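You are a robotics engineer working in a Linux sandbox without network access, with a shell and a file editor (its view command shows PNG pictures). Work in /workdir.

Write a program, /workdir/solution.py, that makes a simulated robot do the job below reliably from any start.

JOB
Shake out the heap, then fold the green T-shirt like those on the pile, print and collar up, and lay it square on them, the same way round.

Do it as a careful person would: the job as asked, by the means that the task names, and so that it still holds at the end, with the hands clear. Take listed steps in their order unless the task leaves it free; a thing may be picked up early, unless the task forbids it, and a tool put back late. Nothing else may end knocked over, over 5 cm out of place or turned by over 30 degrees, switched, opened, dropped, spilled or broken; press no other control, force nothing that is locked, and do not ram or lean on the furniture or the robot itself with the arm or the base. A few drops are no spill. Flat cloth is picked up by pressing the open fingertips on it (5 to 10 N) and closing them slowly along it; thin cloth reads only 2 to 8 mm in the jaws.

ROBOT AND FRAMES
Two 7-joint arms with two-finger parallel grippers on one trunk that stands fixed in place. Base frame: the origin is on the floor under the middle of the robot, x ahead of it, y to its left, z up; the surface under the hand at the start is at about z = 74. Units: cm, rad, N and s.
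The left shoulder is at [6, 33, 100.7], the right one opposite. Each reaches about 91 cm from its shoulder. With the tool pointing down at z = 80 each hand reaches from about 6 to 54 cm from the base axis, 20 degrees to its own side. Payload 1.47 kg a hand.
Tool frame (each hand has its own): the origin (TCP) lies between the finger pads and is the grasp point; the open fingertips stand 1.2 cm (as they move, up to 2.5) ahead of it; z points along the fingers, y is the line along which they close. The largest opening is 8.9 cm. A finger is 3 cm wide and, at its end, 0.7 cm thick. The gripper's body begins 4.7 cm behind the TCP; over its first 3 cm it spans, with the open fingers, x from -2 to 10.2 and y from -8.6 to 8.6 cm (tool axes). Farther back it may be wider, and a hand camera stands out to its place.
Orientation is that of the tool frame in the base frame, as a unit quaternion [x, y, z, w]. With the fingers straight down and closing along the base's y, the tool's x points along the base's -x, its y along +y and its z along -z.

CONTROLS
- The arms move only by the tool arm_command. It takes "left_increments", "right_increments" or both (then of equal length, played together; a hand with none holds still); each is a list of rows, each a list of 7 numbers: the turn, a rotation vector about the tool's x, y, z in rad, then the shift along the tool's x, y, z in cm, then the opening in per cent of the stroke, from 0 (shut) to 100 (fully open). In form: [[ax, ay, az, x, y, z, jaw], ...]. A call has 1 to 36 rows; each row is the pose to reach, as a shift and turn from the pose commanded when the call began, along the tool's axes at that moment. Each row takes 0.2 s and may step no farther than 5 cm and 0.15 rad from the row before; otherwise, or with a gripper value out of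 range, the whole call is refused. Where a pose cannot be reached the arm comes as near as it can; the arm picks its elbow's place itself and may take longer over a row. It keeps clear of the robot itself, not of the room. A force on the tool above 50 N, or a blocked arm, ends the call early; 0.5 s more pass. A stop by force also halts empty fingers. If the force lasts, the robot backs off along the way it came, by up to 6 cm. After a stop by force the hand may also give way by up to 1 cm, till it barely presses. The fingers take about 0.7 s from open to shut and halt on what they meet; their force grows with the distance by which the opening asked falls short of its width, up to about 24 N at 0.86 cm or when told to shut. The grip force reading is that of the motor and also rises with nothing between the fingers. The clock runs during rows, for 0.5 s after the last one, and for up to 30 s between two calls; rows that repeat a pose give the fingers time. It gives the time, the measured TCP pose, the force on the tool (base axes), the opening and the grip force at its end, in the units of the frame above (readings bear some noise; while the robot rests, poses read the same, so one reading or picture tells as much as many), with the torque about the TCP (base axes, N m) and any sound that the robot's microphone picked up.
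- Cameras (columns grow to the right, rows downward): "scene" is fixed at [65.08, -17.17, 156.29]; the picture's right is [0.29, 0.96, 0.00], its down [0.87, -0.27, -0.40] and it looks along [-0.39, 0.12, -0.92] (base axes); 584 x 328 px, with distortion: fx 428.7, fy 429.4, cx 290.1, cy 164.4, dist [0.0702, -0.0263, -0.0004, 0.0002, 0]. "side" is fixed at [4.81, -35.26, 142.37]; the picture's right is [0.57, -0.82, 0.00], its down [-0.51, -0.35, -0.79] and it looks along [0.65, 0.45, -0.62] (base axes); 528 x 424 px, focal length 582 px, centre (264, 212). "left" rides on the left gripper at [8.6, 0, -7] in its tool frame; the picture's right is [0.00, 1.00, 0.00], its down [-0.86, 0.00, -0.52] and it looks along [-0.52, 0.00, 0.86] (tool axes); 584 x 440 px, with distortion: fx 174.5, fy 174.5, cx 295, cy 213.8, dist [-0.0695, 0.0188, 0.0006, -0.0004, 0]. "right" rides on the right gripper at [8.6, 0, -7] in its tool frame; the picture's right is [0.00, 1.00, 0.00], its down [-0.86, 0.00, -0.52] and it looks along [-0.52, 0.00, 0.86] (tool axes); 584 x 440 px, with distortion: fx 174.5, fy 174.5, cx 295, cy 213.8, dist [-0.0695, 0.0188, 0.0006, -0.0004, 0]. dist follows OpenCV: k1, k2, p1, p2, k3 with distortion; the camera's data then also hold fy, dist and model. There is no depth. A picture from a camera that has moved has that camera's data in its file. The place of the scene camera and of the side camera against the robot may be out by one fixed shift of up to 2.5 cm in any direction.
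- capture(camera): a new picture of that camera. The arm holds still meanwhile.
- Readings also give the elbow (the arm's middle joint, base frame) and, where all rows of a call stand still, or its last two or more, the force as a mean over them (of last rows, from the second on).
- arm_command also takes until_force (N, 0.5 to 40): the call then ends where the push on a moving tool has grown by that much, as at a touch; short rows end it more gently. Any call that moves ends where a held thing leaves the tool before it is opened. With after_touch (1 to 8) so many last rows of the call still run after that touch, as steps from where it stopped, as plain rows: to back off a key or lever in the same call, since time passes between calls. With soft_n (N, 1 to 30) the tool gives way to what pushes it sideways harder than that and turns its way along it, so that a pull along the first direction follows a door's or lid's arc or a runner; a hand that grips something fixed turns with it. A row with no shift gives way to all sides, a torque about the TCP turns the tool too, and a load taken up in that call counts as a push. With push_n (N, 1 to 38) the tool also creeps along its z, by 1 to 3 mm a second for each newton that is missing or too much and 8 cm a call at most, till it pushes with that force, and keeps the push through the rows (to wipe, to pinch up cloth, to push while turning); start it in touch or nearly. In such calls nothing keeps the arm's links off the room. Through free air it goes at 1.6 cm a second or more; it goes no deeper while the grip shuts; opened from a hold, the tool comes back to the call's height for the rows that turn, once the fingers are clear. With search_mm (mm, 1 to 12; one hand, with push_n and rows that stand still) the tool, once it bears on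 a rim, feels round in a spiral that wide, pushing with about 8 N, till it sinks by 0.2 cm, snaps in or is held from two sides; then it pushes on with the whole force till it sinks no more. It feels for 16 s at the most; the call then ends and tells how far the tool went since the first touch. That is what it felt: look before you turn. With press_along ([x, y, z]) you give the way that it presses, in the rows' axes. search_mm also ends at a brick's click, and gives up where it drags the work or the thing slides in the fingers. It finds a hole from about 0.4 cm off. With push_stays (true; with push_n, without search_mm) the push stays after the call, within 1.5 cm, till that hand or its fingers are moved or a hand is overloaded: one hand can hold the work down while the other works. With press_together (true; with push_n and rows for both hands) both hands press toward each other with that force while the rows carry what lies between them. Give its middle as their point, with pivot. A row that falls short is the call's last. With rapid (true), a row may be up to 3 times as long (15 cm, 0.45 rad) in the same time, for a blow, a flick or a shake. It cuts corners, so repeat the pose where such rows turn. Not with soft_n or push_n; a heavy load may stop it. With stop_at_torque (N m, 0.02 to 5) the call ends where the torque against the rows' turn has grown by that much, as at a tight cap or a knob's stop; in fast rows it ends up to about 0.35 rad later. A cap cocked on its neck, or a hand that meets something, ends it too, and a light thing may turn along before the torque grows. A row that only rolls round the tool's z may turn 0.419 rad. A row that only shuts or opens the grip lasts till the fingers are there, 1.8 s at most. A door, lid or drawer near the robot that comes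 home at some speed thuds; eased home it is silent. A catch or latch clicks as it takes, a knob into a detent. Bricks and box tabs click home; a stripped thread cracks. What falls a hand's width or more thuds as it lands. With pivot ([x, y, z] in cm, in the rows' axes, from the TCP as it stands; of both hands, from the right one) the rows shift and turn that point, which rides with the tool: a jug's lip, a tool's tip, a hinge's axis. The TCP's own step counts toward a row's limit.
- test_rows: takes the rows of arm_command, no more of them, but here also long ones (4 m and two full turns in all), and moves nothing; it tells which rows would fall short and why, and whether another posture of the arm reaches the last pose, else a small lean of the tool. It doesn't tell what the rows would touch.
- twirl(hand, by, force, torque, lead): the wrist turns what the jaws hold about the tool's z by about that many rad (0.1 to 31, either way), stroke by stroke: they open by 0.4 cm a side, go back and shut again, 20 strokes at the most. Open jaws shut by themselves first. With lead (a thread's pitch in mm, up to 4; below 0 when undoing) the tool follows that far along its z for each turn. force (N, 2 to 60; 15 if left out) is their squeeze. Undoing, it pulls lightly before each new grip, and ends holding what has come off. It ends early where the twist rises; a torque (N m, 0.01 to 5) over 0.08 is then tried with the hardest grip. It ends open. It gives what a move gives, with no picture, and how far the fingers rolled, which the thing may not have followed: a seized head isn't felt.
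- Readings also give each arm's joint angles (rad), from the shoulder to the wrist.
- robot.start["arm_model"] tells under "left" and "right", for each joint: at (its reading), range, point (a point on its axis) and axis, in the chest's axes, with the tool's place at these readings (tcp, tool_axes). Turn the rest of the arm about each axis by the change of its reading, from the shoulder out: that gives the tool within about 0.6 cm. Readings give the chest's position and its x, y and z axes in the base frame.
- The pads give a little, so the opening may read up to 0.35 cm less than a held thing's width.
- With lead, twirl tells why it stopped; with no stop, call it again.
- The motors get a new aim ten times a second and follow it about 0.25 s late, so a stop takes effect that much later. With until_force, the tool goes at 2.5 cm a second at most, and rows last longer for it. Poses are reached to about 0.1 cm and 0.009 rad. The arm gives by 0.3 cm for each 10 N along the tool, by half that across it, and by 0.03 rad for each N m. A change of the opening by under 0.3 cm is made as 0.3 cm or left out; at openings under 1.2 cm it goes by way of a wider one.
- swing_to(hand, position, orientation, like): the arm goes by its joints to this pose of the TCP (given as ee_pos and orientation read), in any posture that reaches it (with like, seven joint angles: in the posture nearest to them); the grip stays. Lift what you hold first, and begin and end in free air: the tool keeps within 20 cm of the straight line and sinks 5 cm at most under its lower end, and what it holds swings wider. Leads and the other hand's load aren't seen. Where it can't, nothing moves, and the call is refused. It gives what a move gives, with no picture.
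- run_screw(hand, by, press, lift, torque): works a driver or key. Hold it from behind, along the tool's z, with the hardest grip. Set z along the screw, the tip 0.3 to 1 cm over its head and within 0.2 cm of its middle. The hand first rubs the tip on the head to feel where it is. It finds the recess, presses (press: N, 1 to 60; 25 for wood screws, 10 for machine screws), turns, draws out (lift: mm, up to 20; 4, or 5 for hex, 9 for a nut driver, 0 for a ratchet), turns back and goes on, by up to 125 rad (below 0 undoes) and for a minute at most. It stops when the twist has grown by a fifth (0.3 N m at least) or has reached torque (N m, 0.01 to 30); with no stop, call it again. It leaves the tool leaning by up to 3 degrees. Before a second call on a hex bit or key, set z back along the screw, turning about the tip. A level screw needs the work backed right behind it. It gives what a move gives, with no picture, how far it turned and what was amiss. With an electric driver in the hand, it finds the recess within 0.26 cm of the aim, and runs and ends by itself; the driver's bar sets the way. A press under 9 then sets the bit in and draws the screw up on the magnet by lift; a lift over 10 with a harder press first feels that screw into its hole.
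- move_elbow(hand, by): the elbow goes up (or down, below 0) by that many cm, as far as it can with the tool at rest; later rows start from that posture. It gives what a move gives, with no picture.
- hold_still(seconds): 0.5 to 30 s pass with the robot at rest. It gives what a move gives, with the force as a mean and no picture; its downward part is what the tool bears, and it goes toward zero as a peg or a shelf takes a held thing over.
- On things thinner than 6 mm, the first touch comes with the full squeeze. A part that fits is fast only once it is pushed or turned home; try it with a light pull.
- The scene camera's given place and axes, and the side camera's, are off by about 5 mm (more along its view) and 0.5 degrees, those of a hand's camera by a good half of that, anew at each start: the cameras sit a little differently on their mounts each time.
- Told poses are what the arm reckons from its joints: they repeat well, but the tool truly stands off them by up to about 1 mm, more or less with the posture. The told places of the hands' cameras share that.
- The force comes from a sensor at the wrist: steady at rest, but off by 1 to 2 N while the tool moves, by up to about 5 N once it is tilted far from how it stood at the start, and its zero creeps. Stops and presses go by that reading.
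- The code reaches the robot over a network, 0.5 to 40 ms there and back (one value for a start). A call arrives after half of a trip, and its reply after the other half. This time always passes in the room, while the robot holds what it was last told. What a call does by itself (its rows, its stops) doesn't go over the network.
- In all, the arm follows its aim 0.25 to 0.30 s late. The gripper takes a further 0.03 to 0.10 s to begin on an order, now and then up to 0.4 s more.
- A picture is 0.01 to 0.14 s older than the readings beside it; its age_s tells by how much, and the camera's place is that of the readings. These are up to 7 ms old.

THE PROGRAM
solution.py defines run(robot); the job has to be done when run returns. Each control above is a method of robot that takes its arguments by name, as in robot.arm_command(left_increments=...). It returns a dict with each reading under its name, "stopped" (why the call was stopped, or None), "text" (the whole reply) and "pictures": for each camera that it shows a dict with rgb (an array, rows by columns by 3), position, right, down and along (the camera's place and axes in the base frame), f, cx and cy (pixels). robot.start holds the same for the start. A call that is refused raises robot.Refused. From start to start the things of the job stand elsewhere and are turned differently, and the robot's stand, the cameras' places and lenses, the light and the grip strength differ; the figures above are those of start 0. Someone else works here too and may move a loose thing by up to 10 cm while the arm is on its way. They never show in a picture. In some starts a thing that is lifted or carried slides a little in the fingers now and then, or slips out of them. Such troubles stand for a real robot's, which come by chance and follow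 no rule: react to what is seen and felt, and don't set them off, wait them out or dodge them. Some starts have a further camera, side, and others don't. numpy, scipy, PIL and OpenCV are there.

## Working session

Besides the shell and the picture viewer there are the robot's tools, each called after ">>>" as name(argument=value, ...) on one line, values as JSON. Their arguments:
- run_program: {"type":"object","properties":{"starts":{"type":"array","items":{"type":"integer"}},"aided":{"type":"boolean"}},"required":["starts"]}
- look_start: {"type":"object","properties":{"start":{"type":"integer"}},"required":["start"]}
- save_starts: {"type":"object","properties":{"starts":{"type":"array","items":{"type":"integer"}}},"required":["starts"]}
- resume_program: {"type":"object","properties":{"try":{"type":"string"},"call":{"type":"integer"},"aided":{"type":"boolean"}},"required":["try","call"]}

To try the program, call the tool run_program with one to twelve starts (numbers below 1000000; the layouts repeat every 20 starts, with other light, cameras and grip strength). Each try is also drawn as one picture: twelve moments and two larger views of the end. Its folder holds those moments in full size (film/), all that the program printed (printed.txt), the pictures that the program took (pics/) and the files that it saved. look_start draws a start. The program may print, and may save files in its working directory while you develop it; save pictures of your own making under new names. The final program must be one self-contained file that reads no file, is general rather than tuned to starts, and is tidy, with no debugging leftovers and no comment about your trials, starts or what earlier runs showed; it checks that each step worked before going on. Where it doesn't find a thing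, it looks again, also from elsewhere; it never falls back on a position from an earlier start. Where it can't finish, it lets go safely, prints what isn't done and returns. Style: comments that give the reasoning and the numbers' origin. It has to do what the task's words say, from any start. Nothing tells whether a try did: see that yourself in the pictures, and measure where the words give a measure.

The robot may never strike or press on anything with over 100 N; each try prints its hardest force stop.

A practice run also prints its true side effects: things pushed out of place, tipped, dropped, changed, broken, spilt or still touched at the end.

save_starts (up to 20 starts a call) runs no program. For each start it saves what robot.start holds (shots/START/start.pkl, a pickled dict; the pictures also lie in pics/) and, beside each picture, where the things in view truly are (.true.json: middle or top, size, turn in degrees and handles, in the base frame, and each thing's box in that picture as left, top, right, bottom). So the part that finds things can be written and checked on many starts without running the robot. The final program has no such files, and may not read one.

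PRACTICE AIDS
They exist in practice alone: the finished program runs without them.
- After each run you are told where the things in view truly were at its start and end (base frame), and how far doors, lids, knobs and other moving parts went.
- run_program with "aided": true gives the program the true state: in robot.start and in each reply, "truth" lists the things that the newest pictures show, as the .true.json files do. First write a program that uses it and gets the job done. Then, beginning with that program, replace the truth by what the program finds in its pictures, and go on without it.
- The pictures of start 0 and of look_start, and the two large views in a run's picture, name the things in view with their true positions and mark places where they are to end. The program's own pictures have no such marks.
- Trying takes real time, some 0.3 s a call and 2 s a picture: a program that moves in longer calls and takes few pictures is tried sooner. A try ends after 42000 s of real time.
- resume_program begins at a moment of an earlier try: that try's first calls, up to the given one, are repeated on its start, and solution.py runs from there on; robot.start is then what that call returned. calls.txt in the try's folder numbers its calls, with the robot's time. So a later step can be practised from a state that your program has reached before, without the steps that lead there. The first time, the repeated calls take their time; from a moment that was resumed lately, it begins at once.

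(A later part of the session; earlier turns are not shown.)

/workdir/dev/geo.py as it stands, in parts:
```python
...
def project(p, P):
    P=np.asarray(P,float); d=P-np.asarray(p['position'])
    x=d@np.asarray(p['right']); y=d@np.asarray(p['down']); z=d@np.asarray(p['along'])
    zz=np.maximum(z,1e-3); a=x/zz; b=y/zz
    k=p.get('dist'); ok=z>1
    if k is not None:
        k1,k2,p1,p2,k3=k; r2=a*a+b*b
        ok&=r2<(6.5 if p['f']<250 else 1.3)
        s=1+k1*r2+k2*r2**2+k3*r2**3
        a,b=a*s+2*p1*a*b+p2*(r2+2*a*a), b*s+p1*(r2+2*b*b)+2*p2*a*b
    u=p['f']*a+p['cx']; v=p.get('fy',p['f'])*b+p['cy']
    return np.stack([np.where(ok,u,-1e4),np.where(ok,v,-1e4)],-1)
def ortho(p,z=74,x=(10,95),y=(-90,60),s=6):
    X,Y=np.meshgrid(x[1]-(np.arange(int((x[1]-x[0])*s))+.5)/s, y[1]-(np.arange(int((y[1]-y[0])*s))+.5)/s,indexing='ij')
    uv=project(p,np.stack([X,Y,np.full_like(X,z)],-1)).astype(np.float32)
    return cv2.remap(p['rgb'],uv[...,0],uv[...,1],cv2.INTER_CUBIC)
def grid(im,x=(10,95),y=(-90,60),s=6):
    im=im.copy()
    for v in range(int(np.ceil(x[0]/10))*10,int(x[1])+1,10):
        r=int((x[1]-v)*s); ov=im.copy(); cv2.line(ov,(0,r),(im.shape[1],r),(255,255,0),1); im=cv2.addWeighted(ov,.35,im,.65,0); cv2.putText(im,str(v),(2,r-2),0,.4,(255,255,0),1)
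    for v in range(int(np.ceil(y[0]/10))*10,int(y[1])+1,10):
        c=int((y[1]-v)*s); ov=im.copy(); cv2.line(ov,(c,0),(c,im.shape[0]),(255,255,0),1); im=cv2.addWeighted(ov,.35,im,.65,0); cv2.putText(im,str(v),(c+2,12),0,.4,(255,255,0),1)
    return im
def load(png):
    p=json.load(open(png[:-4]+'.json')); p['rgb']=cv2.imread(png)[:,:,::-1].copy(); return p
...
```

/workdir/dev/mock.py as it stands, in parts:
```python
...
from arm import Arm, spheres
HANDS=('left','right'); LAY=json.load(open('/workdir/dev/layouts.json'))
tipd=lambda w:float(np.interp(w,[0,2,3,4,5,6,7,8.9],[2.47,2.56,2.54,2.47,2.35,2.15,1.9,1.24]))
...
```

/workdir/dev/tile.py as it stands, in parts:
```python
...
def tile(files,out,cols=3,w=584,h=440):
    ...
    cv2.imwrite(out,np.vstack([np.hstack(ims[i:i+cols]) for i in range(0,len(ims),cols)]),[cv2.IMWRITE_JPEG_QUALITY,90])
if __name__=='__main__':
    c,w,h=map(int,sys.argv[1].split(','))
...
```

View /workdir/runs/010_start0/film.png

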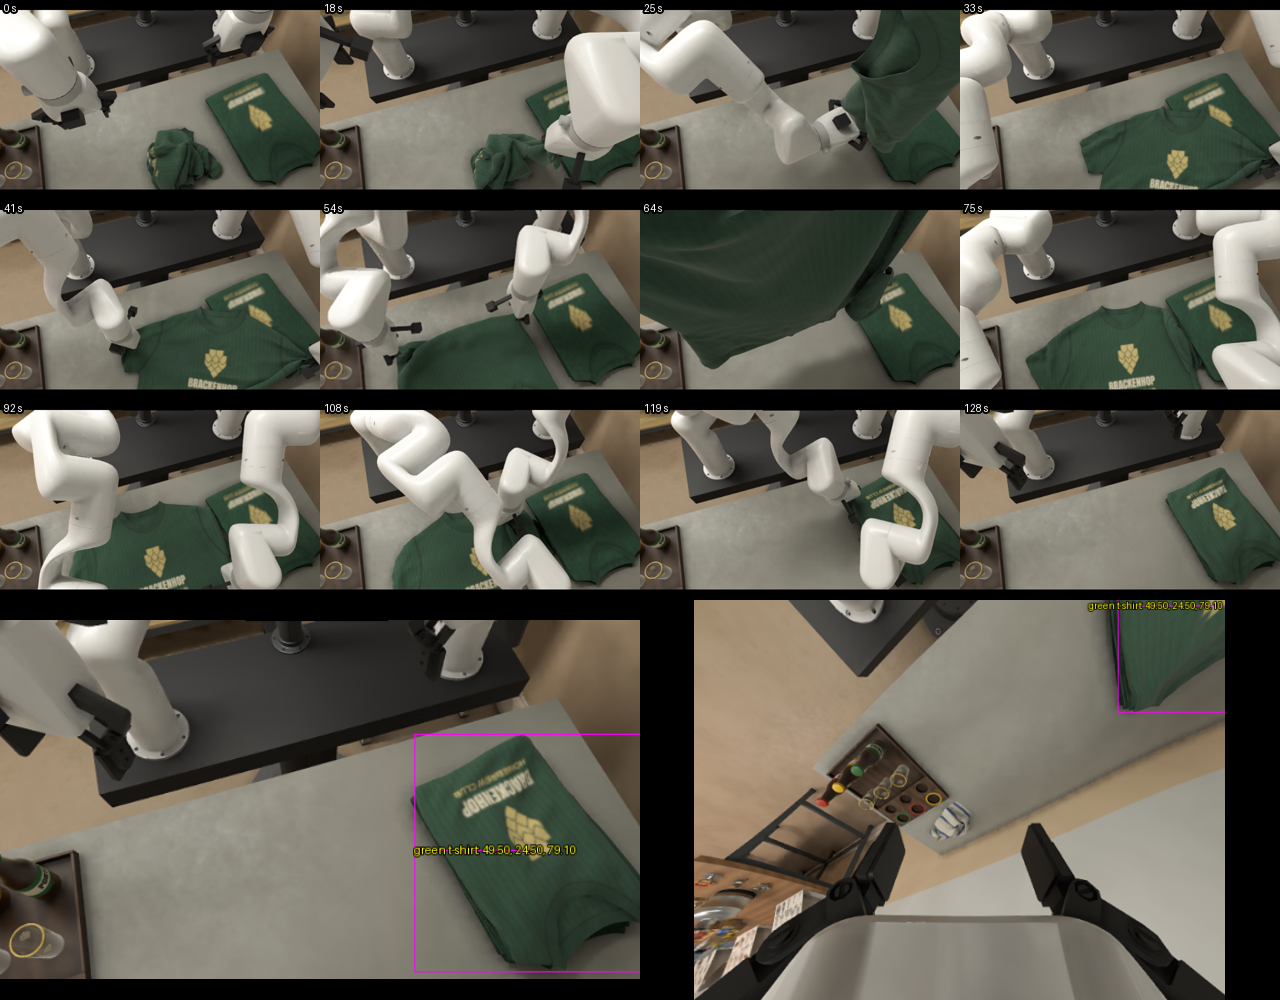

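View /workdir/view/t.jpg

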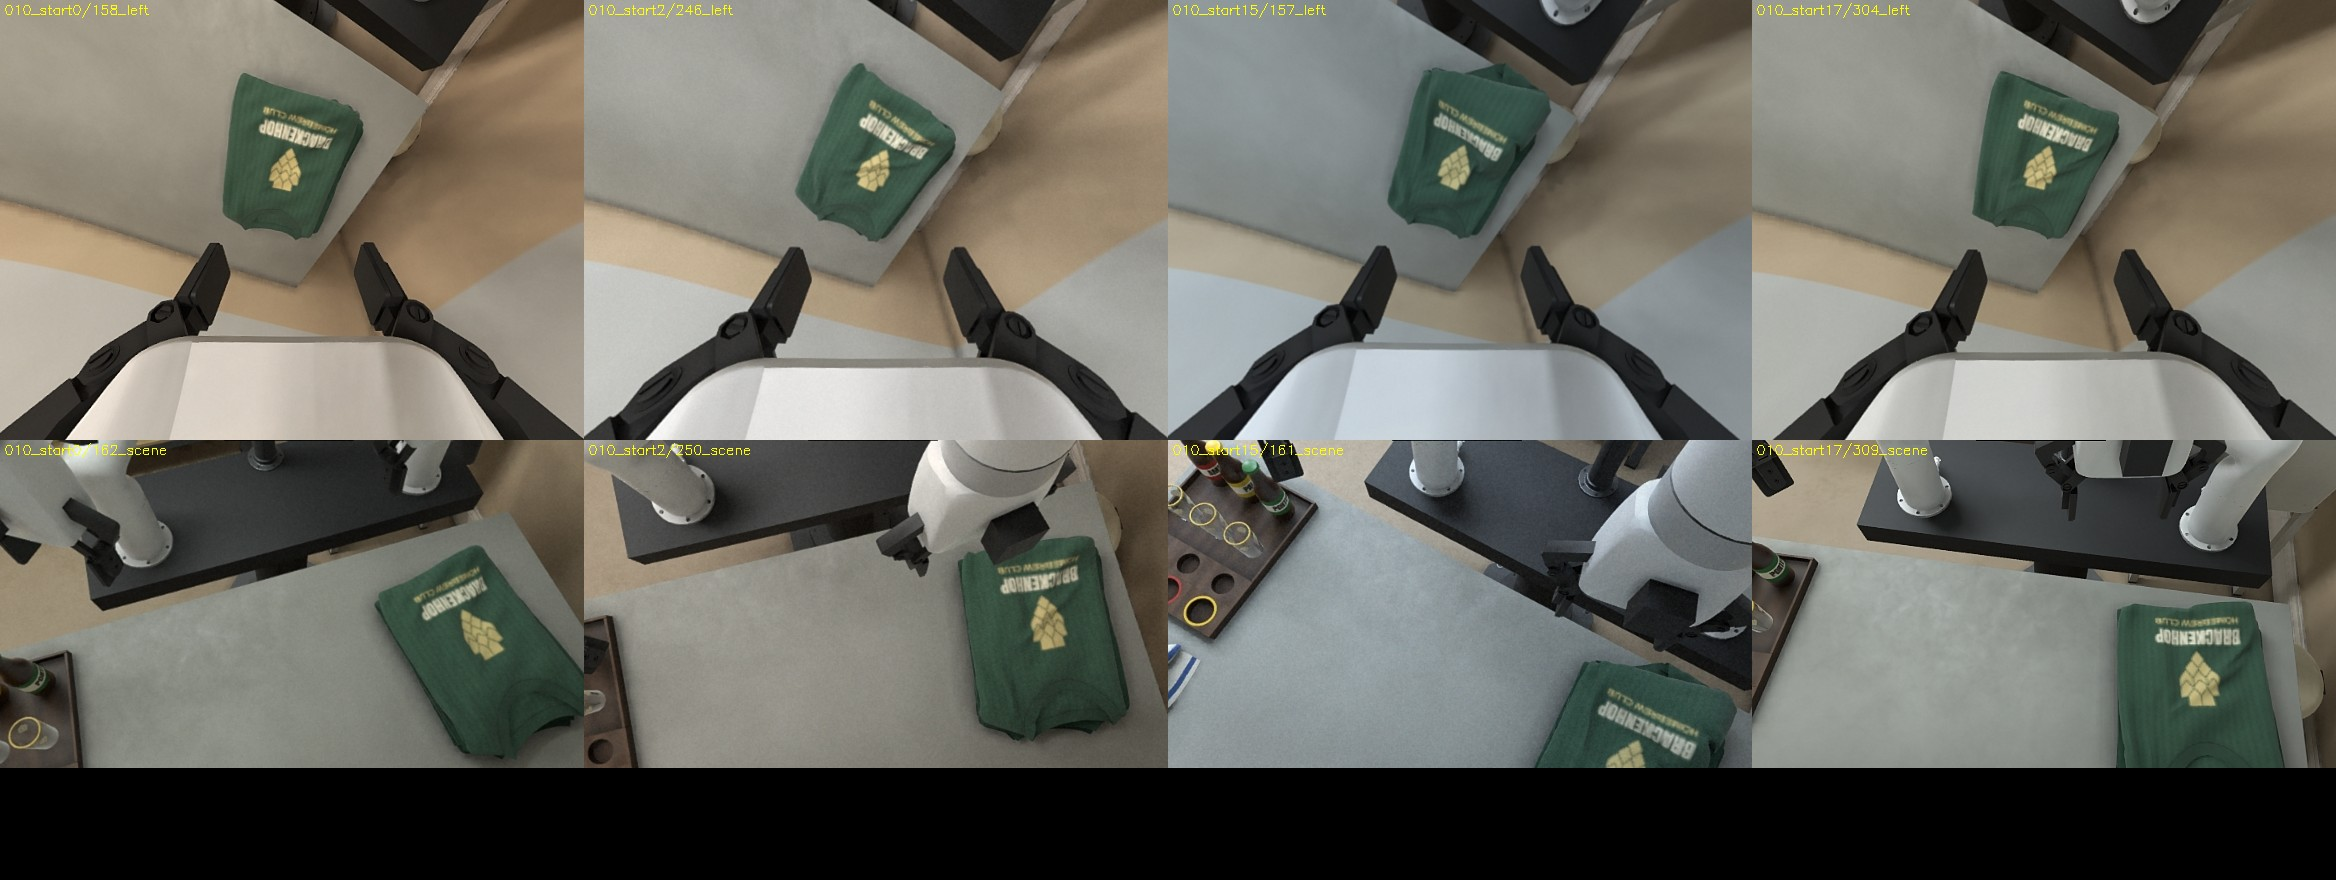

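```bash
cd /workdir; cut -c1-210 runs/010_start0/log.txt
```

```text
lane 0 {}
> find_pile [] 
  1 go 2 t1.0 dt1.0 real3 l[38.0 8.0 120.0] F[0 0 0] w8.88 r[38.0 -32.0 120.0] F[0 1 0] w8.88
  2 cap left
  3 cap right
< find_print F(68.3 28.4 8.5) match 0.95
> take_lobe [] 
  4 go 1 t1.9 dt0.9 real3 l[38.0 8.0 120.0] F[0 0 0] w8.88 r[38.0 -32.0 120.0] F[0 0 0] w8.88
  5 cap left
  6 cap right
  7 go 3 t4.6 dt2.7 real6 l[64.1 14.6 120.0] F[0 0 0] w8.88 r[64.0 -25.4 120.0] F[0 0 0] w8.88 q[2.6 -0.61 -1.8 0.93 -0.73 1.8 -2.1]
  8 swing right [0.07 0.35 0.11 0.97 -0.07 1.6 -2.4]
  9 cap left
  10 cap right
  11 go 3 t10.2 dt1.3 real2 r[38.0 -36.1 120.0] F[0 0 0] w8.88
> pinch [Plan {left:[[59.7 4.5] 149.8]}] {level:74.8 hover:15 radius:6}
  12 go 7 t12.9 dt2.7 real7 l[60.0 4.7 92.1] F[0 0 0] w4.97
  13 cap left
< shift_in [0.25 0.25] 
  14 go 3 t14.2 dt1.3 real24 l[60.0 4.6 77.8] F[0 0 1] w4.97
  15 go 7 push t16.1 dt1.9 real93 l[60.0 4.7 77.0] F[0 0 5] w0.48
      T[[[64.0 -6.9 74.4] [53.5 -9.6 74.2] [61.9 3.6 75.0] [61.5 -13.7 74.1]] [43.7 -4.5 74.5] 0.11 88.3]
< pinch {left:[60.0 4.7]} 
< take_lobe left 
> spread [left] 
> take_sleeves [left] 
> lay_diagonal [left] 
> take_lowest [left] 
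  18 go 4 t17.6 dt1.5 real74 l[60.0 4.5 103.9] F[0 0 0] w0.44 r[38.0 -36.0 120.0] F[0 0 0] w8.88
      T[[[64.6 -7.1 74.3] [54.4 -7.9 74.2] [61.8 3.5 102.0] [61.4 -13.7 74.1]] [49.7 2.8 74.4] 0.11 103.2]
  21 go 14 t21.0 dt3.4 real137 l[50.1 6.2 164.9] F[-1 0 0] w0.40 r[61.4 -18.4 91.0] F[0 0 0] w8.88
      T[[[52.5 13.9 89.0] [58.3 2.6 110.8] [50.5 3.8 166.1] [58.5 2.9 98.1]] [46.2 4.1 132.6] 0.06 166.5]
  24 cap right
  25 go 3 t22.2 dt1.2 real32 r[50.7 -8.6 94.3] F[1 0 0] w8.88
      T[[[47.2 4.6 88.5] [59.5 4.9 110.9] [50.5 3.7 166.1] [59.6 5.8 98.1]] [49.0 -1.10 132.4] 0.06 166.5]
  28 cap right
  29 go 3 t23.4 dt1.2 real31 r[49.1 4.0 93.2] F[0 0 0] w8.88
      T[[[48.6 9.1 88.6] [59.2 3.1 111.0] [50.5 3.8 166.1] [59.8 4.0 98.3]] [47.3 0.40 132.5] 0.06 166.5]
  32 cap right
  33 go 3 t24.6 dt1.2 real32 r[48.0 8.5 90.1] F[1 0 0] w8.88
      T[[[46.8 8.3 88.5] [59.2 5.1 110.9] [50.5 3.8 166.1] [59.5 6.5 98.2]] [48.4 -0.50 132.4] 0.06 166.5]
  36 go 4 t26.4 dt1.8 real63 r[47.9 8.5 90.2] F[0 0 0] w0.48
      T[[[47.8 9.2 89.5] [58.6 4.7 110.9] [50.5 3.8 166.1] [58.9 6.0 98.2]] [48.0 -0.60 132.5] 0.06 166.5]
< take_lowest 76.4 
  39 go 9 t28.8 dt2.4 real82 l[33.8 26.0 121.9] F[0 -1 -1] w0.40 r[46.2 -46.1 122.1] F[0 2 -1] w0.40
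      T[[[46.4 -46.5 121.2] [43.7 -16.6 90.5] [34.1 23.9 120.2] [41.8 -21.6 76.2]] [37.2 13.4 89.0] 0.13 123.9]
  42 go 9 t31.2 dt2.4 real67 l[68.0 32.3 83.1] F[0 -1 1] w0.40 r[80.9 -40.4 80.1] F[0 1 1] w0.40
      T[[[81.2 -40.9 79.3] [58.1 -14.3 74.1] [68.4 30.2 81.3] [43.0 -21.3 74.1]] [42.9 13.0 78.2] 0.54 82.4]
  45 go 5 t32.8 dt1.6 real49 r[80.7 -40.0 91.4] F[0 0 -2] w4.00
      T[[[81.0 -39.8 74.4] [58.1 -14.2 74.1] [68.4 30.2 81.0] [43.0 -21.3 74.1]] [42.9 13.0 78.2] 0.56 82.1]
< lay_diagonal [left {left:[68.1 32.2] right:[80.8 -40.1]}] 
  48 go 12 t35.9 dt3.1 real112 r[38.0 -32.1 120.1] F[0 1 0] w8.88
      T[[[81.0 -39.8 74.4] [58.1 -14.2 74.1] [68.4 30.2 81.1] [43.0 -21.3 74.1]] [42.9 13.0 78.2] 0.56 82.2]
  51 cap right
< farthest [42.3 -23.9] 
< shows_print True 
> pinch [Plan {right:[[43.5 -22.1] -35.0]}] 
  52 go 4 t37.3 dt1.4 real47 r[43.4 -22.1 85.6] F[0 0 -1] w5.04
      T[[[81.0 -39.8 74.4] [58.1 -14.2 74.1] [68.4 30.2 81.1] [43.0 -21.3 74.1]] [42.9 13.0 78.2] 0.56 82.2]
  55 cap right
< shift_in [0.00 -0.25] 
  56 go 3 t38.6 dt1.3 real43 r[43.6 -22.3 77.1] F[0 1 0] w5.04
      T[[[81.0 -39.8 74.4] [58.1 -14.2 74.1] [68.4 30.2 81.1] [43.0 -21.1 74.1]] [42.9 13.0 78.2] 0.56 82.2]
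  59 go 7 push t40.6 dt2.0 real125 r[43.7 -22.3 76.9] F[1 2 7] w0.52
      T[[[81.0 -39.8 74.4] [58.1 -14.3 74.1] [68.4 30.2 81.1] [42.5 -21.6 74.1]] [42.9 13.0 78.2] 0.56 82.2]
< pinch {right:[43.5 -22.4]} 
> lay_by_sleeves [] 
  62 go 12 t43.6 dt3.0 real145 l[36.2 14.2 130.2] F[0 -1 -1] w0.40 r[36.2 -41.8 129.8] F[0 1 -1] w0.44
      T[[[39.3 -40.2 77.8] [34.2 5.8 75.4] [36.2 12.1 128.5] [35.4 -40.8 126.6]] [34.3 -10.6 109.0] 0.12 129.8]
  65 go 9 t46.2 dt2.6 real87 l[79.8 13.9 79.8] F[-1 0 0] w0.36 r[79.8 -42.0 79.9] F[0 1 -1] w0.44
      T[[[40.2 -38.4 74.2] [44.5 2.1 74.1] [80.3 11.6 78.3] [79.7 -41.0 76.5]] [64.1 -10.9 74.6] 0.60 80.0]
  68 go 5 t48.8 dt2.6 real45 l[80.1 14.0 91.6] F[0 0 0] w3.52 r[80.0 -42.0 91.6] F[0 1 0] w3.48
      T[[[39.9 -38.5 74.2] [44.8 1.6 74.1] [82.2 14.3 74.1] [79.5 -43.5 76.2]] [64.3 -11.1 74.6] 0.61 78.0]
> take_hem [] 
  71 go 6 t51.4 dt2.6 real5 l[38.1 7.7 120.1] F[0 0 0] w8.84 r[37.9 -32.1 119.9] F[0 1 -1] w8.88
  72 cap left
  73 cap right
< find_print F(68.4 28.4 8.6) match 0.92
< farthest [39.0 -10.9] 
< farthest [40.4 5.1] 
< farthest [39.7 -38.9] 
> pinch [Plan {left:[[42.1 3.4] 89.1] right:[[41.4 -37.3] -90.9]}] 
  74 go 4 t53.9 dt2.5 real5 l[41.9 3.5 85.6] F[0 1 0] w5.04 r[41.5 -37.3 86.1] F[0 0 -1] w4.97
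  75 cap left
< shift_in [0.00 0.25] 
  76 cap right
< shift_in [-0.25 -0.25] 
  77 go 3 t55.4 dt1.5 real15 l[42.1 3.7 77.2] F[0 0 0] w5.04 r[41.1 -37.5 77.1] F[0 0 0] w5.01
  78 go 7 push t57.4 dt2.0 real59 l[42.2 3.4 76.9] F[-1 0 8] w0.56 r[41.5 -37.6 76.7] F[0 -1 7] w0.60
      T[[[41.3 -38.4 74.1] [43.5 1.30 74.1] [81.9 14.7 74.1] [78.8 -43.6 76.2]] [63.9 -11.0 74.6] 0.60 78.0]
< pinch {left:[42.1 3.6] right:[41.2 -37.5]} 
< take_hem 41.2 
> shake_and_spread [41.2] 
  81 go 9 t60.7 dt3.3 real86 l[44.6 5.9 143.4] F[-1 -1 -1] w0.48 r[44.4 -36.2 143.7] F[0 1 -1] w0.60
      T[[[45.7 -37.1 141.4] [45.2 3.9 136.3] [50.4 8.4 97.5] [42.1 -35.4 93.0]] [45.7 -7.1 85.2] 0.11 144.3]
  84 go 10 t64.0 dt3.3 real81 l[44.0 6.4 148.0] F[0 -1 0] w0.48 r[43.8 -36.2 148.1] F[0 1 -1] w0.60
      T[[[45.5 -37.2 146.1] [45.2 4.2 141.1] [51.0 6.5 102.4] [45.1 -35.9 97.5]] [46.3 -6.6 90.1] 0.11 148.9]
  87 go 10 t67.3 dt3.3 real163 l[19.9 6.2 142.2] F[0 0 -1] w0.48 r[20.1 -36.2 142.0] F[0 1 -1] w0.60
      T[[[20.7 -37.2 139.5] [19.5 4.4 134.5] [22.9 8.8 95.3] [19.4 -34.7 90.7]] [21.4 -7.0 83.1] 0.11 142.8]
  90 go 10 t69.9 dt2.6 real99 l[48.7 6.2 109.7] F[0 0 0] w0.48 r[48.6 -36.1 109.8] F[0 1 0] w0.60 q[-1.19 -0.32 0.94 1.8 0.25 1.50 -1.9]
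      T[[[48.5 -36.9 107.0] [47.0 6.1 101.8] [34.1 11.2 74.1] [22.0 -38.4 74.3]] [21.8 -8.0 64.5] 0.44 110.5]
  93 go 10 t73.2 dt3.3 real99 l[86.0 6.3 78.1] F[-1 0 0] w0.48 r[86.2 -36.4 78.2] F[0 0 0] w0.60
      T[[[87.3 -37.2 75.7] [83.7 5.1 74.6] [47.0 10.2 76.4] [42.2 -41.2 75.7]] [34.0 -6.0 74.2] 0.75 79.6]
  96 go 5 t74.8 dt1.6 real40 l[85.8 6.3 89.4] F[-1 0 -4] w3.48 r[86.0 -36.2 89.6] F[0 1 -4] w3.48
      T[[[86.3 -37.4 74.7] [83.5 5.0 74.6] [47.0 10.2 76.3] [42.2 -41.2 75.7]] [34.0 -6.0 74.2] 0.78 79.6]
> fold [] 
> take_middle [] 
  99 go 7 t78.0 dt3.2 real22 l[38.1 8.3 120.0] F[0 0 0] w8.88 r[37.8 -31.9 120.0] F[0 0 0] w8.88
  100 cap left
  101 cap right
< find_print F(68.4 28.4 8.6) match 0.92
< find_print F(32.3 -6.2 170.5) match 0.95
< edge 21.9 
< edge 23.6 
> pinch [Plan {left:[[71.0 7.2] 80.5] right:[[64.2 -33.3] -99.5]}] 
  102 go 4 t81.2 dt3.2 real9 l[70.7 7.0 86.0] F[0 0 0] w5.04 r[64.0 -33.4 85.5] F[0 0 -1] w5.04
  103 cap left
< shift_in [0.50 0.25] 
  104 cap right
< shift_in [0.25 -0.25] 
  105 go 3 t83.3 dt2.1 real33 l[71.5 7.2 77.2] F[0 0 0] w5.04 r[64.6 -33.6 77.0] F[0 0 0] w5.04
  106 go 7 push t85.5 dt2.2 real59 l[71.6 6.8 76.8] F[-1 1 8] w0.56 r[64.7 -33.4 76.8] F[0 0 7] w0.40
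      T[[[84.1 -38.7 74.6] [82.2 4.9 74.6] [49.1 10.4 76.1] [44.2 -41.6 75.7]] [35.8 -6.4 74.2] 0.76 79.4]
< pinch {left:[71.5 7.5] right:[64.5 -33.6]} 
< take_middle 41.6 
> fold_hem_under [41.6] 
  109 go 14 t88.9 dt3.4 real190 l[24.1 6.6 115.7] F[0 -1 0] w0.36 r[24.1 -36.5 115.7] F[0 1 -1] w0.36
      T[[[28.4 -38.3 83.7] [30.2 8.2 83.3] [27.4 13.5 90.4] [28.3 -39.8 91.7]] [27.9 -13.8 80.0] 0.12 114.8]
  112 go 11 t91.8 dt2.9 real147 l[66.0 6.6 77.6] F[0 -1 0] w0.36 r[66.0 -36.5 77.5] F[0 1 0] w0.36 q[-2.5 -0.90 2.3 1.6 0.78 0.99 -2.1]
      T[[[39.4 -37.8 74.2] [38.9 8.5 74.2] [44.3 10.4 75.4] [49.8 -39.5 74.8]] [32.7 -13.7 74.2] 0.50 78.5]
  115 go 5 t93.4 dt1.6 real56 l[67.0 6.8 89.1] F[0 0 -2] w3.00 r[66.9 -36.5 89.3] F[0 1 -2] w3.04 q[-2.5 -0.76 2.2 1.49 0.64 1.23 -2.0]
      T[[[39.4 -37.8 74.2] [38.9 8.5 74.2] [44.3 10.4 75.4] [49.8 -39.5 74.8]] [32.7 -13.7 74.2] 0.51 78.4]
> take_side [] 
  118 go 4 t95.8 dt2.4 real7 l[38.1 7.9 120.1] F[0 0 0] w8.88 r[38.2 -31.9 120.2] F[0 0 -1] w8.88 q[-2.0 0.72 2.6 1.9 -0.45 1.8 -2.0]
  119 swing right [0.24 -0.56 -0.12 1.9 -0.09 1.7 -2.4]
  120 cap left
  121 cap right
< find_print F(68.4 28.4 8.6) match 0.92
< find_print F(31.8 -14.0 -180.3) match 0.95
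< edge 16.0 
< edge 16.4 
< edge 16.5 
  122 go 9 t102.9 dt2.5 real5 l[40.9 3.7 102.0] F[0 0 0] w8.88 r[66.0 -20.3 102.2] F[0 0 1] w8.88
> pinch [Plan {left:[[40.9 -0.17] 191.7] right:[[65.9 -0.30] -8.3]}] {level:74.7 opening:5}
  123 go 3 t104.8 dt1.9 real5 l[40.8 -0.25 86.3] F[0 0 0] w5.04 r[65.8 -0.32 85.8] F[0 0 0] w5.04
  124 cap left
< shift_in [0.00 0.50] 
  125 cap right
< shift_in [0.25 0.00] 
  126 go 3 t106.2 dt1.4 real14 l[40.9 0.30 77.6] F[0 0 0] w5.01 r[66.1 -0.31 77.6] F[1 0 0] w5.04
  127 go 7 push t108.1 dt1.9 real74 l[41.1 0.12 76.9] F[0 -1 6] w0.64 r[66.3 -0.23 77.0] F[0 1 7] w0.60
      T[[[40.3 -36.6 74.2] [38.8 6.5 74.2] [44.2 10.4 75.6] [50.5 -39.2 74.9]] [33.0 -12.3 74.2] 0.48 77.8]
< pinch {left:[40.9 0.33] right:[66.1 -0.30]} 
< take_side [36.3 {left:9.0 right:34.0} F(31.8 -14.0 -180.3)] 
> lay_on_pile [36.3 {left:9.0 right:34.0} F(31.8 -14.0 -180.3)] 
  130 go 6 t110.1 dt2.0 real66 l[40.9 -4.1 125.5] F[3 0 -1] w0.60 r[66.0 -4.0 125.8] F[-3 0 1] w0.40
      T[[[41.6 -4.2 84.5] [39.0 -3.1 116.0] [47.0 -0.80 104.6] [49.5 -5.8 76.1]] [34.4 -7.5 110.3] 0.08 125.0]
  133 go 15 t113.6 dt3.5 real114 l[62.9 11.2 131.6] F[-4 -1 -1] w0.48 r[38.2 6.3 130.7] F[5 0 -1] w0.36
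      T[[[67.5 9.3 91.8] [67.9 10.5 122.8] [59.6 8.6 110.7] [59.3 12.5 82.6]] [71.4 10.0 118.2] 0.07 132.5]
  136 go 9 t116.8 dt3.2 real100 l[58.4 40.9 105.6] F[-2 0 0] w0.48 r[33.4 34.8 104.5] F[2 0 -1] w0.36
      T[[[61.7 24.9 79.0] [61.7 40.2 96.0] [53.9 35.6 84.6] [55.0 16.1 79.1]] [64.9 44.3 90.4] 0.20 105.0]
  139 go 10 t119.3 dt2.5 real98 l[62.6 14.1 81.2] F[-1 0 4] w0.48 r[37.2 10.5 81.3] F[1 2 5] w0.40
      T[[[61.5 24.5 78.3] [64.6 22.0 78.1] [55.6 32.1 78.8] [55.5 15.6 78.0]] [67.6 28.8 78.1] 0.26 83.6]
  142 go 5 t121.7 dt2.4 real50 l[62.8 12.3 92.4] F[0 0 0] w2.52 r[37.6 8.4 92.6] F[1 0 0] w2.48
      T[[[61.5 24.5 78.4] [64.6 22.1 78.1] [55.5 32.2 78.8] [55.4 15.7 78.0]] [67.6 28.9 78.1] 0.27 83.4]
  145 go 4 t123.1 dt1.4 real2 r[36.1 -19.9 105.1] F[0 0 -1] w2.48
      T[[[61.5 24.5 78.4] [64.6 22.1 78.1] [55.5 32.2 78.8] [55.4 15.7 78.0]] [67.6 28.9 78.1] 0.27 83.4]
  148 go 8 t126.0 dt2.9 real8 l[38.1 8.0 120.2] F[0 0 0] w8.88 r[38.2 -32.0 120.0] F[0 0 0] w8.88
  149 cap left
  150 cap right
  151 go 3 t127.2 dt1.2 real3 l[45.2 25.8 112.0] F[0 0 1] w8.88
  152 cap left
< find_print F(69.6 29.1 10.3) match 0.92
RESULT [16.0 0.00] 1.7
  153 go 2 t128.2 dt1.0 real2 l[38.0 8.0 120.0] F[0 0 0] w8.88 r[38.0 -32.0 120.0] F[1 0 0] w8.88
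  154 cap left
  155 cap right
 T[[[61.5 24.5 78.4] [64.6 22.1 78.1] [55.5 32.2 78.8] [55.4 15.7 78.0]] [67.6 28.9 78.1] 0.27 83.4]
 T[[[61.5 24.5 78.4] [64.6 22.1 78.1] [55.5 32.2 78.8] [55.4 15.7 78.0]] [67.6 28.9 78.1] 0.27 83.4]
```

```bash
cd /workdir; cat > dev/sl2.sh <<'EOF'
# compact log: bash dev/sl2.sh RUN [from-regex] [to-regex]
python3 - "$@" <<'PY'
import sys,re
L=open('/workdir/runs/%s/log.txt'%sys.argv[1]).read().split('\n'); a=int(sys.argv[2]) if len(sys.argv)>2 else 0; b=int(sys.argv[3]) if len(sys.argv)>3 else 9999; n=0; lastT=None
for l in L:
    m=re.match(r'  (\d+) ',l)
    if m: n=int(m.group(1))
    if not a<=n<=b or ' cap ' in l or l.startswith('  File') or l.startswith('    ') and 'T[' not in l and '!!' not in l: continue
    if re.match(r'> (spread|fold |lay_diagonal|take_sleeves|pinch)',l) or not l.strip(): continue
    if ' go ' in l and not re.search(r'w0\.',l) and ' q[' not in l: continue
    if 'T[' in l:
        v=[round(float(x)) for x in re.findall(r'-?\d+\.?\d*',l)]
        if v==lastT: continue
        lastT=v; l='      hR%d,%d,%d hL%d,%d,%d sL%d,%d,%d sR%d,%d,%d n%d,%d,%d'%tuple(v[:15]) if len(v)>=15 else l
    l=re.sub(r' dt[\d.]+ real\d+','',l); l=re.sub(r'(-?\d+\.\d+)(?=[ \]])',lambda m:m.group(1),l)
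    print(l[:200])
PY
EOF
bash dev/sl2.sh 010_start8
```

```text
lane 8 {'SPREAD_X': 24, 'TUCK_TAUT': 2.5, 'SPREAD_STEP': 8}
> find_pile [] 
< find_print F(61.8 28.7 12.5) match 0.97
> take_lobe [] 
  8 swing right [0.08 0.35 0.11 0.95 -0.07 1.7 -2.4]
< shift_in [0.00 -0.25] 
  15 go 7 push t13.4 l[48.1 -16.2 77.0] F[1 0 5] w0.43
      hR44,-4,74 hL54,-2,74 sL46,-15,76 sR46,3,74 n64,-6,74
< pinch {left:[47.9 -16.2]} 
< take_lobe left 
> take_lowest [left] 
  18 go 4 t15.5 l[48.0 -16.2 103.5] F[0 0 0] w0.43 r[38.0 -36.0 120.0] F[0 0 0] w8.88
      hR43,-4,74 hL53,-3,74 sL46,-15,102 sR46,3,74 n58,-13,74
  21 go 14 t19.6 l[50.3 5.9 165.1] F[-4 0 -1] w0.43 r[61.4 -18.4 90.9] F[-2 -2 2] w8.88
      hR58,9,91 hL50,0,113 sL52,7,164 sR53,-2,100 n49,10,133
      hR58,5,91 hL48,-1,113 sL52,7,164 sR51,-4,101 n50,10,133
      hR56,6,91 hL49,-2,113 sL52,7,164 sR52,-4,101 n50,10,133
      hR57,6,91 hL49,-1,113 sL52,7,164 sR51,-4,101 n50,10,133
  36 go 4 t24.5 r[57.4 3.4 92.5] F[-2 -2 2] w0.29
      hR57,7,91 hL49,-1,113 sL52,7,164 sR52,-3,100 n50,10,133
< take_lowest 74.5 
  39 go 9 t26.9 l[33.7 25.1 122.0] F[1 -1 0] w0.36 r[46.3 -45.1 122.1] F[0 1 0] w0.29
      hR47,-46,118 hL43,-14,83 sL33,28,121 sR42,-35,102 n39,2,96
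  42 go 9 t29.3 l[68.2 31.2 83.1] F[0 -1 1] w0.36 r[80.7 -39.2 80.2] F[0 0 2] w0.29
      hR82,-40,77 hL48,-13,74 sL68,34,82 sR62,-31,74 n56,5,75
      hR81,-40,74 hL48,-13,74 sL68,34,82 sR62,-31,74 n56,5,75
< lay_diagonal [left {left:[68.3 31.3] right:[80.7 -39.1]}] 
      hR81,-40,74 hL48,-13,74 sL68,34,82 sR62,-31,74 n56,5,74
< farthest [51.0 -16.4] 
< shows_print True 
< shift_in [0.00 0.50] 
  59 go 7 push t38.7 r[52.4 -14.0 76.8] F[0 1 8] w0.43
      hR81,-40,74 hL48,-14,75 sL68,34,82 sR62,-31,74 n54,4,74
< pinch {right:[52.2 -14.1]} 
> lay_by_sleeves [] 
  62 go 12 t41.7 l[36.2 13.8 130.1] F[1 -3 0] w0.36 r[36.3 -42.0 129.8] F[0 2 -1] w0.29
      hR36,-42,85 hL35,-41,124 sL36,16,129 sR48,0,75 n42,15,98
  65 go 9 t44.1 l[79.7 14.1 79.8] F[0 -2 0] w0.36 r[79.8 -42.0 79.8] F[0 2 0] w0.29
      hR41,-42,74 hL77,-41,76 sL80,17,78 sR50,0,75 n56,16,78
      hR42,-43,74 hL78,-36,75 sL80,16,75 sR50,0,75 n56,16,78
> take_hem [] 
< find_print F(61.8 28.7 12.5) match 0.95
< farthest [37.0 -4.8] 
< farthest [38.1 7.3] 
< farthest [41.6 -42.0] 
< shift_in [0.00 0.50] 
< shift_in [-0.50 0.75] 
  78 go 7 push t54.0 l[40.3 6.0 76.9] F[3 0 9] w1.60 r[42.9 -39.5 76.7] F[1 0 5] w0.43
      hR43,-43,75 hL77,-38,75 sL80,16,75 sR50,0,75 n55,14,78
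  81 go 2 t54.9 l[40.2 6.0 76.9] F[2 -1 8] w0.60 r[43.0 -39.5 76.7] F[0 0 7] w0.43
      hR43,-43,75 hL77,-38,75 sL80,16,75 sR49,0,75 n55,14,78
< pinch {left:[39.9 6.2] right:[42.7 -39.5]} 
< take_hem 45.8 
> shake_and_spread [45.8] 
  84 go 9 t58.1 l[44.9 8.0 143.4] F[-2 -1 0] w0.48 r[44.2 -38.3 143.6] F[0 0 0] w0.43
      hR44,-42,142 hL46,-42,108 sL51,7,92 sR46,3,132 n45,15,126
  87 go 10 t61.5 l[43.9 8.4 148.0] F[-2 -1 0] w0.48 r[43.8 -38.3 148.1] F[0 0 0] w0.43
      hR44,-42,147 hL47,-42,112 sL53,6,98 sR46,3,137 n44,14,130
  90 go 10 t64.8 l[24.0 8.5 142.1] F[-1 0 0] w0.48 r[24.0 -38.4 142.1] F[0 0 0] w0.43
      hR24,-42,141 hL24,-42,105 sL28,8,90 sR24,3,130 n21,15,125
  93 go 13 t68.9 l[85.6 8.3 77.7] F[-1 -1 0] w0.43 r[86.0 -38.5 78.0] F[0 0 0] w0.43
      hR86,-42,77 hL55,-42,74 sL41,9,77 sR79,3,74 n74,17,76
      hR85,-42,75 hL55,-42,74 sL41,9,77 sR78,3,74 n73,17,75
> take_middle [] 
< find_print F(61.7 28.8 11.6) match 0.94
< find_print None match 0.19
Traceback (most recent call last):
<run_path>.Trouble: the spread shirt does not show its print
```

```bash
cd /workdir; bash dev/sl2.sh 010_start13 60; for n in 2 17; do echo == $n; bash dev/sl2.sh 010_start$n | grep -v '^   *h\| go ' | head -70; done
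```

```text
  62 go 12 t43.7 l[36.1 13.9 130.0] F[-1 -1 0] w0.37 r[36.0 -41.9 129.7] F[0 0 -1] w0.37
      hR35,-40,76 hL33,7,75 sL36,12,128 sR36,-41,128 n31,-11,109
  65 go 9 t46.4 l[79.9 13.9 80.1] F[0 0 1] w0.37 r[79.7 -42.1 79.8] F[0 0 -1] w0.37
      hR41,-39,74 hL44,6,74 sL81,12,78 sR80,-41,78 n63,-12,75
      hR41,-39,74 hL44,6,74 sL82,12,74 sR79,-42,77 n63,-12,75
> take_hem [] 
< find_print F(69.7 23.7 -4.0) match 0.94
< farthest [37.4 -17.3] 
< farthest [41.5 8.2] 
< farthest [39.9 -38.3] 
< shift_in [-0.75 0.50] 
< shift_in [-0.25 -0.25] 
  77 go 3 t55.0 l[41.8 7.5 77.4] F[0 0 0] w4.96 r[40.9 -37.4 77.2] F[0 0 0] w5.03 q[-1.08 0.07 0.94 2.7 -0.13 0.44 -1.6]
  78 go 7 push t56.9 l[42.1 7.3 76.9] F[0 1 9] w0.55 r[40.9 -37.4 76.5] F[-2 1 6] w0.44 q[-1.07 0.10 0.91 2.7 -0.20 0.41 -1.5]
      hR41,-39,75 hL43,6,74 sL80,13,74 sR79,-42,77 n63,-12,75
< pinch {left:[41.9 7.5] right:[40.9 -37.4]} 
< take_hem 44.9 
> shake_and_spread [44.9] 
  81 go 9 t59.9 l[44.4 7.4 143.5] F[0 0 -1] w0.37 r[44.1 -38.0 143.8] F[0 0 -1] w0.44
      hR45,-40,143 hL44,6,134 sL47,8,98 sR47,-36,94 n44,-7,85
  84 go 10 t63.5 l[44.0 8.0 147.9] F[-1 0 0] w0.37 r[44.0 -37.9 148.1] F[0 1 -1] w0.44
      hR45,-40,147 hL44,6,138 sL46,9,103 sR45,-34,98 n44,-6,89
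  87 go 10 t66.1 l[27.0 8.0 142.0] F[-1 0 -1] w0.37 r[27.0 -37.9 142.1] F[0 0 -2] w0.44
      hR28,-40,141 hL25,6,132 sL29,9,96 sR26,-34,91 n25,-6,83
  90 go 10 t69.4 l[54.2 8.0 108.5] F[0 0 0] w0.37 r[54.0 -38.0 108.0] F[0 0 -1] w0.44 q[-1.16 0.04 1.07 1.7 -0.03 1.43 -1.6]
      hR54,-40,107 hL51,7,97 sL34,9,77 sR28,-36,76 n26,-8,74
  93 go 9 t72.5 l[86.0 8.0 77.9] F[-1 0 0] w0.37 r[85.9 -37.9 78.0] F[-1 0 -1] w0.44
      hR86,-40,77 hL80,6,75 sL46,7,77 sR41,-41,76 n36,-7,74
      hR87,-40,76 hL80,6,76 sL46,7,77 sR41,-41,76 n36,-7,74
> take_middle [] 
< find_print F(69.6 23.7 -4.0) match 0.94
< find_print F(30.7 -6.2 170.8) match 0.96
< edge None 
< edge 24.0 
< shift_in [0.25 1.25] 
< shift_in [0.50 0.25] 
  106 go 7 push t83.9 l[70.0 10.2 77.2] F[-2 0 5] w3.03 r[63.5 -33.2 76.7] F[0 0 6] w0.48
      hR84,-41,77 hL80,6,76 sL47,6,76 sR43,-41,76 n37,-8,74
  109 go 2 t84.8 l[70.0 10.2 77.2] F[1 -1 5] w3.03 r[63.5 -33.2 76.7] F[1 1 6] w0.48
< pinch {left:[69.9 10.3] right:[63.2 -33.3]} 
< take_middle 44.0 
> fold_hem_under [44.0] 
  112 go 12 t88.6 l[27.8 7.6 116.0] F[0 0 0] w3.03 r[28.2 -37.7 115.9] F[0 0 -2] w0.48
      hR28,-42,83 hL36,-38,76 sL37,-24,74 sR23,-41,92 n24,-30,74
  115 go 11 t91.5 l[66.5 7.5 79.1] F[0 -1 20] w3.37 r[66.0 -37.7 77.6] F[-1 0 0] w0.48
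      hR39,-42,78 hL42,-38,75 sL41,-24,76 sR46,-43,78 n30,-31,75
      hR39,-42,78 hL42,-38,75 sL41,-24,75 sR46,-43,78 n30,-31,75
> take_side [] 
< find_print F(71.9 24.8 7.9) match 0.97
< find_print None match 0.42
Traceback (most recent call last):
<run_path>.Trouble: the halved shirt does not show its print
== 2
lane 2 {'SPREAD_X': 24}
> find_pile [] 
< find_print F(68.8 27.2 -6.5) match 0.96
> take_lobe [] 
  8 swing right [0.08 0.34 0.12 0.96 -0.07 1.7 -2.4]
< shift_in [0.75 -0.25] 
< pinch {left:[47.9 -15.2]} 
< take_lobe left 
> take_lowest [left] 
< take_lowest 70.6 
> take_lowest [right] 
< take_lowest 76.2 
< lay_diagonal [right {left:[68.1 32.1] right:[80.8 -40.0]}] 
< find_print F(68.8 27.2 -6.4) match 0.95
< farthest [44.4 -33.0] 
< shows_print True 
< find_print F(68.8 27.2 -6.5) match 0.94
< farthest [44.2 -31.8] 
< shows_print True 
< shift_in [0.00 -0.50] 
< pinch {right:[45.4 -30.5]} 
> take_lowest [right] 
< take_lowest 74.8 
< lay_diagonal [right {left:[68.2 31.4] right:[80.7 -39.3]}] 
< find_print F(68.7 27.2 -6.3) match 0.95
< farthest [35.5 5.7] 
< shows_print True 
< shift_in [0.25 0.25] 
< pinch {left:[37.5 4.8]} 
> lay_by_sleeves [] 
> take_hem [] 
< find_print F(68.8 27.2 -6.4) match 0.94
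< farthest [38.5 -9.6] 
< farthest [39.9 14.4] 
< farthest [41.3 -31.0] 
< shift_in [0.00 0.00] 
< shift_in [0.25 -1.25] 
< pinch {left:[41.7 12.7] right:[43.2 -30.5]} 
< take_hem 43.2 
> shake_and_spread [43.2] 
> take_middle [] 
  188 swing left [0.65 -0.25 0.05 1.7 -0.08 1.6 -2.3]
< find_print F(68.8 27.2 -6.5) match 0.94
< find_print F(31.2 -13.9 -178.0) match 0.96
< edge 22.5 
< edge 22.1 
< shift_in [0.00 0.75] 
< shift_in [0.25 -0.75] 
< pinch {left:[66.4 8.5] right:[68.1 -33.2]} 
< take_middle 41.7 
> fold_hem_under [41.7] 
> take_side [] 
< find_print F(68.8 27.2 -6.5) match 0.93
< find_print F(31.9 -13.2 -179.9) match 0.96
< edge 16.3 
< edge 15.7 
< edge 15.7 
< shift_in [-0.50 0.75] 
< shift_in [0.00 0.25] 
< pinch {left:[41.0 1.46] right:[66.2 1.02]} 
< take_side [35.9 {left:9.6 right:34.3} F(31.9 -13.2 -179.9)] 
> lay_on_pile [35.9 {left:9.6 right:34.3} F(31.9 -13.2 -179.9)] 
< find_print F(69.6 28.1 -4.3) match 0.90
RESULT [16.6 0.28] 2.2
== 17
lane 17 {'SIDE_OPENING': 6, 'ROLL': 15, 'SPREAD_X': 22}
> find_pile [] 
< find_print F(64.2 31.2 5.1) match 0.96
> take_lobe [] 
  8 swing right [0.08 0.35 0.12 0.96 -0.07 1.7 -2.4]
< shift_in [-0.25 0.00] 
< pinch {left:[47.3 -15.6]} 
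< take_lobe left 
> take_lowest [left] 
< take_lowest 73.3 
> take_lowest [right] 
< take_lowest 78.0 
< lay_diagonal [right {left:[68.0 33.0] right:[81.0 -40.9]}] 
< find_print F(64.1 31.1 5.2) match 0.95
< farthest [42.6 -24.9] 
< shows_print True 
< find_print F(64.1 31.1 5.0) match 0.94
< farthest [42.0 -25.0] 
< shows_print True 
< shift_in [0.00 -0.25] 
< pinch {right:[43.2 -23.5]} 
> take_lowest [right] 
< take_lowest 72.9 
> take_lowest [left] 
< take_lowest 77.3 
< lay_diagonal [left {left:[68.0 32.6] right:[80.9 -40.5]}] 
< farthest [36.0 6.2] 
< shows_print True 
< find_print F(64.1 31.0 5.0) match 0.94
< farthest [35.3 6.8] 
< shows_print True 
< shift_in [-0.50 0.50] 
< pinch {left:[36.5 6.1]} 
> take_lowest [left] 
< take_lowest 74.7 
< lay_diagonal [left {left:[68.2 31.4] right:[80.7 -39.2]}] 
< farthest [40.4 -23.6] 
< shows_print True 
< shift_in [0.25 -0.25] 
< pinch {right:[41.8 -22.2]} 
> lay_by_sleeves [] 
> take_hem [] 
< find_print F(64.1 31.1 5.1) match 0.93
< farthest [36.2 -0.75] 
< farthest [36.8 8.7] 
< farthest [36.8 -37.2] 
< shift_in [-1.00 1.00] 
< shift_in [-0.25 -0.25] 
< pinch {left:[37.5 8.0] right:[38.2 -35.8]} 
< take_hem 43.8 
> shake_and_spread [43.8] 
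> take_middle [] 
  243 swing right [0.24 -0.55 -0.12 1.9 -0.08 1.6 -2.4]
< find_print F(64.1 31.1 5.1) match 0.94
< find_print F(26.7 -9.5 -182.3) match 0.96
< edge 22.8 
< edge 23.8 
< shift_in [-0.75 0.25] 
< shift_in [-0.50 -0.25] 
< pinch {left:[62.8 10.0] right:[61.4 -32.7]} 
< take_middle 42.7 
> fold_hem_under [42.7] 
> take_side [] 
< find_print F(64.1 31.1 5.1) match 0.94
< find_print F(32.8 -12.0 -180.3) match 0.96
< edge 15.3 
< edge 14.9 
< edge 14.4 
< shift_in [-0.25 0.00] 
< shift_in [-0.50 0.50] 
```

```bash
cd /workdir; cat > dev/pick.py <<'EOF'
"""pictures that the program took just before a log line: pick(run, regex) -> list of lists of files"""
import re,glob,sys
def calls(run):
    return sorted(glob.glob('/workdir/runs/%s/pics/*.png'%run))
def pick(run,pat,cams=('left','right'),back=1):
    L=open('/workdir/runs/%s/log.txt'%run).read().split('\n'); out=[]; cur=[]; k={'left':0,'right':0}
    files={c:[f for f in calls(run) if f.endswith(c+'.png')][1:] for c in k}; fresh=True
    for l in L:
        m=re.match(r'  \d+ cap (\w+)',l)
        if m:
            c=m.group(1)
            if fresh: cur=[]
            fresh=False; cur.append(files[c][k[c]]); k[c]+=1
        elif ' go ' in l: fresh=True
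        if re.search(pat,l): out.append(list(cur))
    return out
EOF
cat > dev/mosaic.py <<'EOF'
import sys; sys.path.insert(0,'/workdir/dev')
from geo import *; from tile import tile; from pick import pick
def mosaic(fs,z=74.4,k=dict(x=(18,96),y=(-56,46),s=5),label=''):
    acc=0;W=0
    for f in fs:
        p=load(f); rgb=p['rgb'].astype(np.float32); r,c=np.indices(rgb.shape[:2]); clear=(r<226+.75*np.maximum(np.abs(c-p['cx'])-115,0)) if p['f']<250 else r>=0
        o=ortho(dict(p,rgb=np.dstack([rgb,clear.astype(np.float32)])),z,**k); s=k['s']; X,Y=np.meshgrid(k['x'][1]-(np.arange(o.shape[0])+.5)/s,k['y'][1]-(np.arange(o.shape[1])+.5)/s,indexing='ij')
        w=(o[...,3]>.99)/(((X-p['position'][0])**2+(Y-p['position'][1])**2)/1000+1)**8; acc=acc+o[...,:3]*w[...,None]; W=W+w
    im=np.clip(acc/(W[...,None]+1e-30)*1.45,0,255).astype(np.uint8); im=grid(im,**k)[:,:,::-1].copy()
    cv2.putText(im,label or fs[0].split('/')[-3]+' '+fs[0].split('/')[-1][:3],(30,30),0,.5,(0,255,255),1); return im
if __name__=='__main__':
    ims=[mosaic(fs) for run in sys.argv[3:] for fs in pick(run,sys.argv[2])]
    tile(ims,'/workdir/view/t.jpg',int(sys.argv[1]),510,390); print(len(ims))
EOF
python3 dev/mosaic.py 4 shows_print 010_start{0,2,8,13,15,17}
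```

```text
12
```

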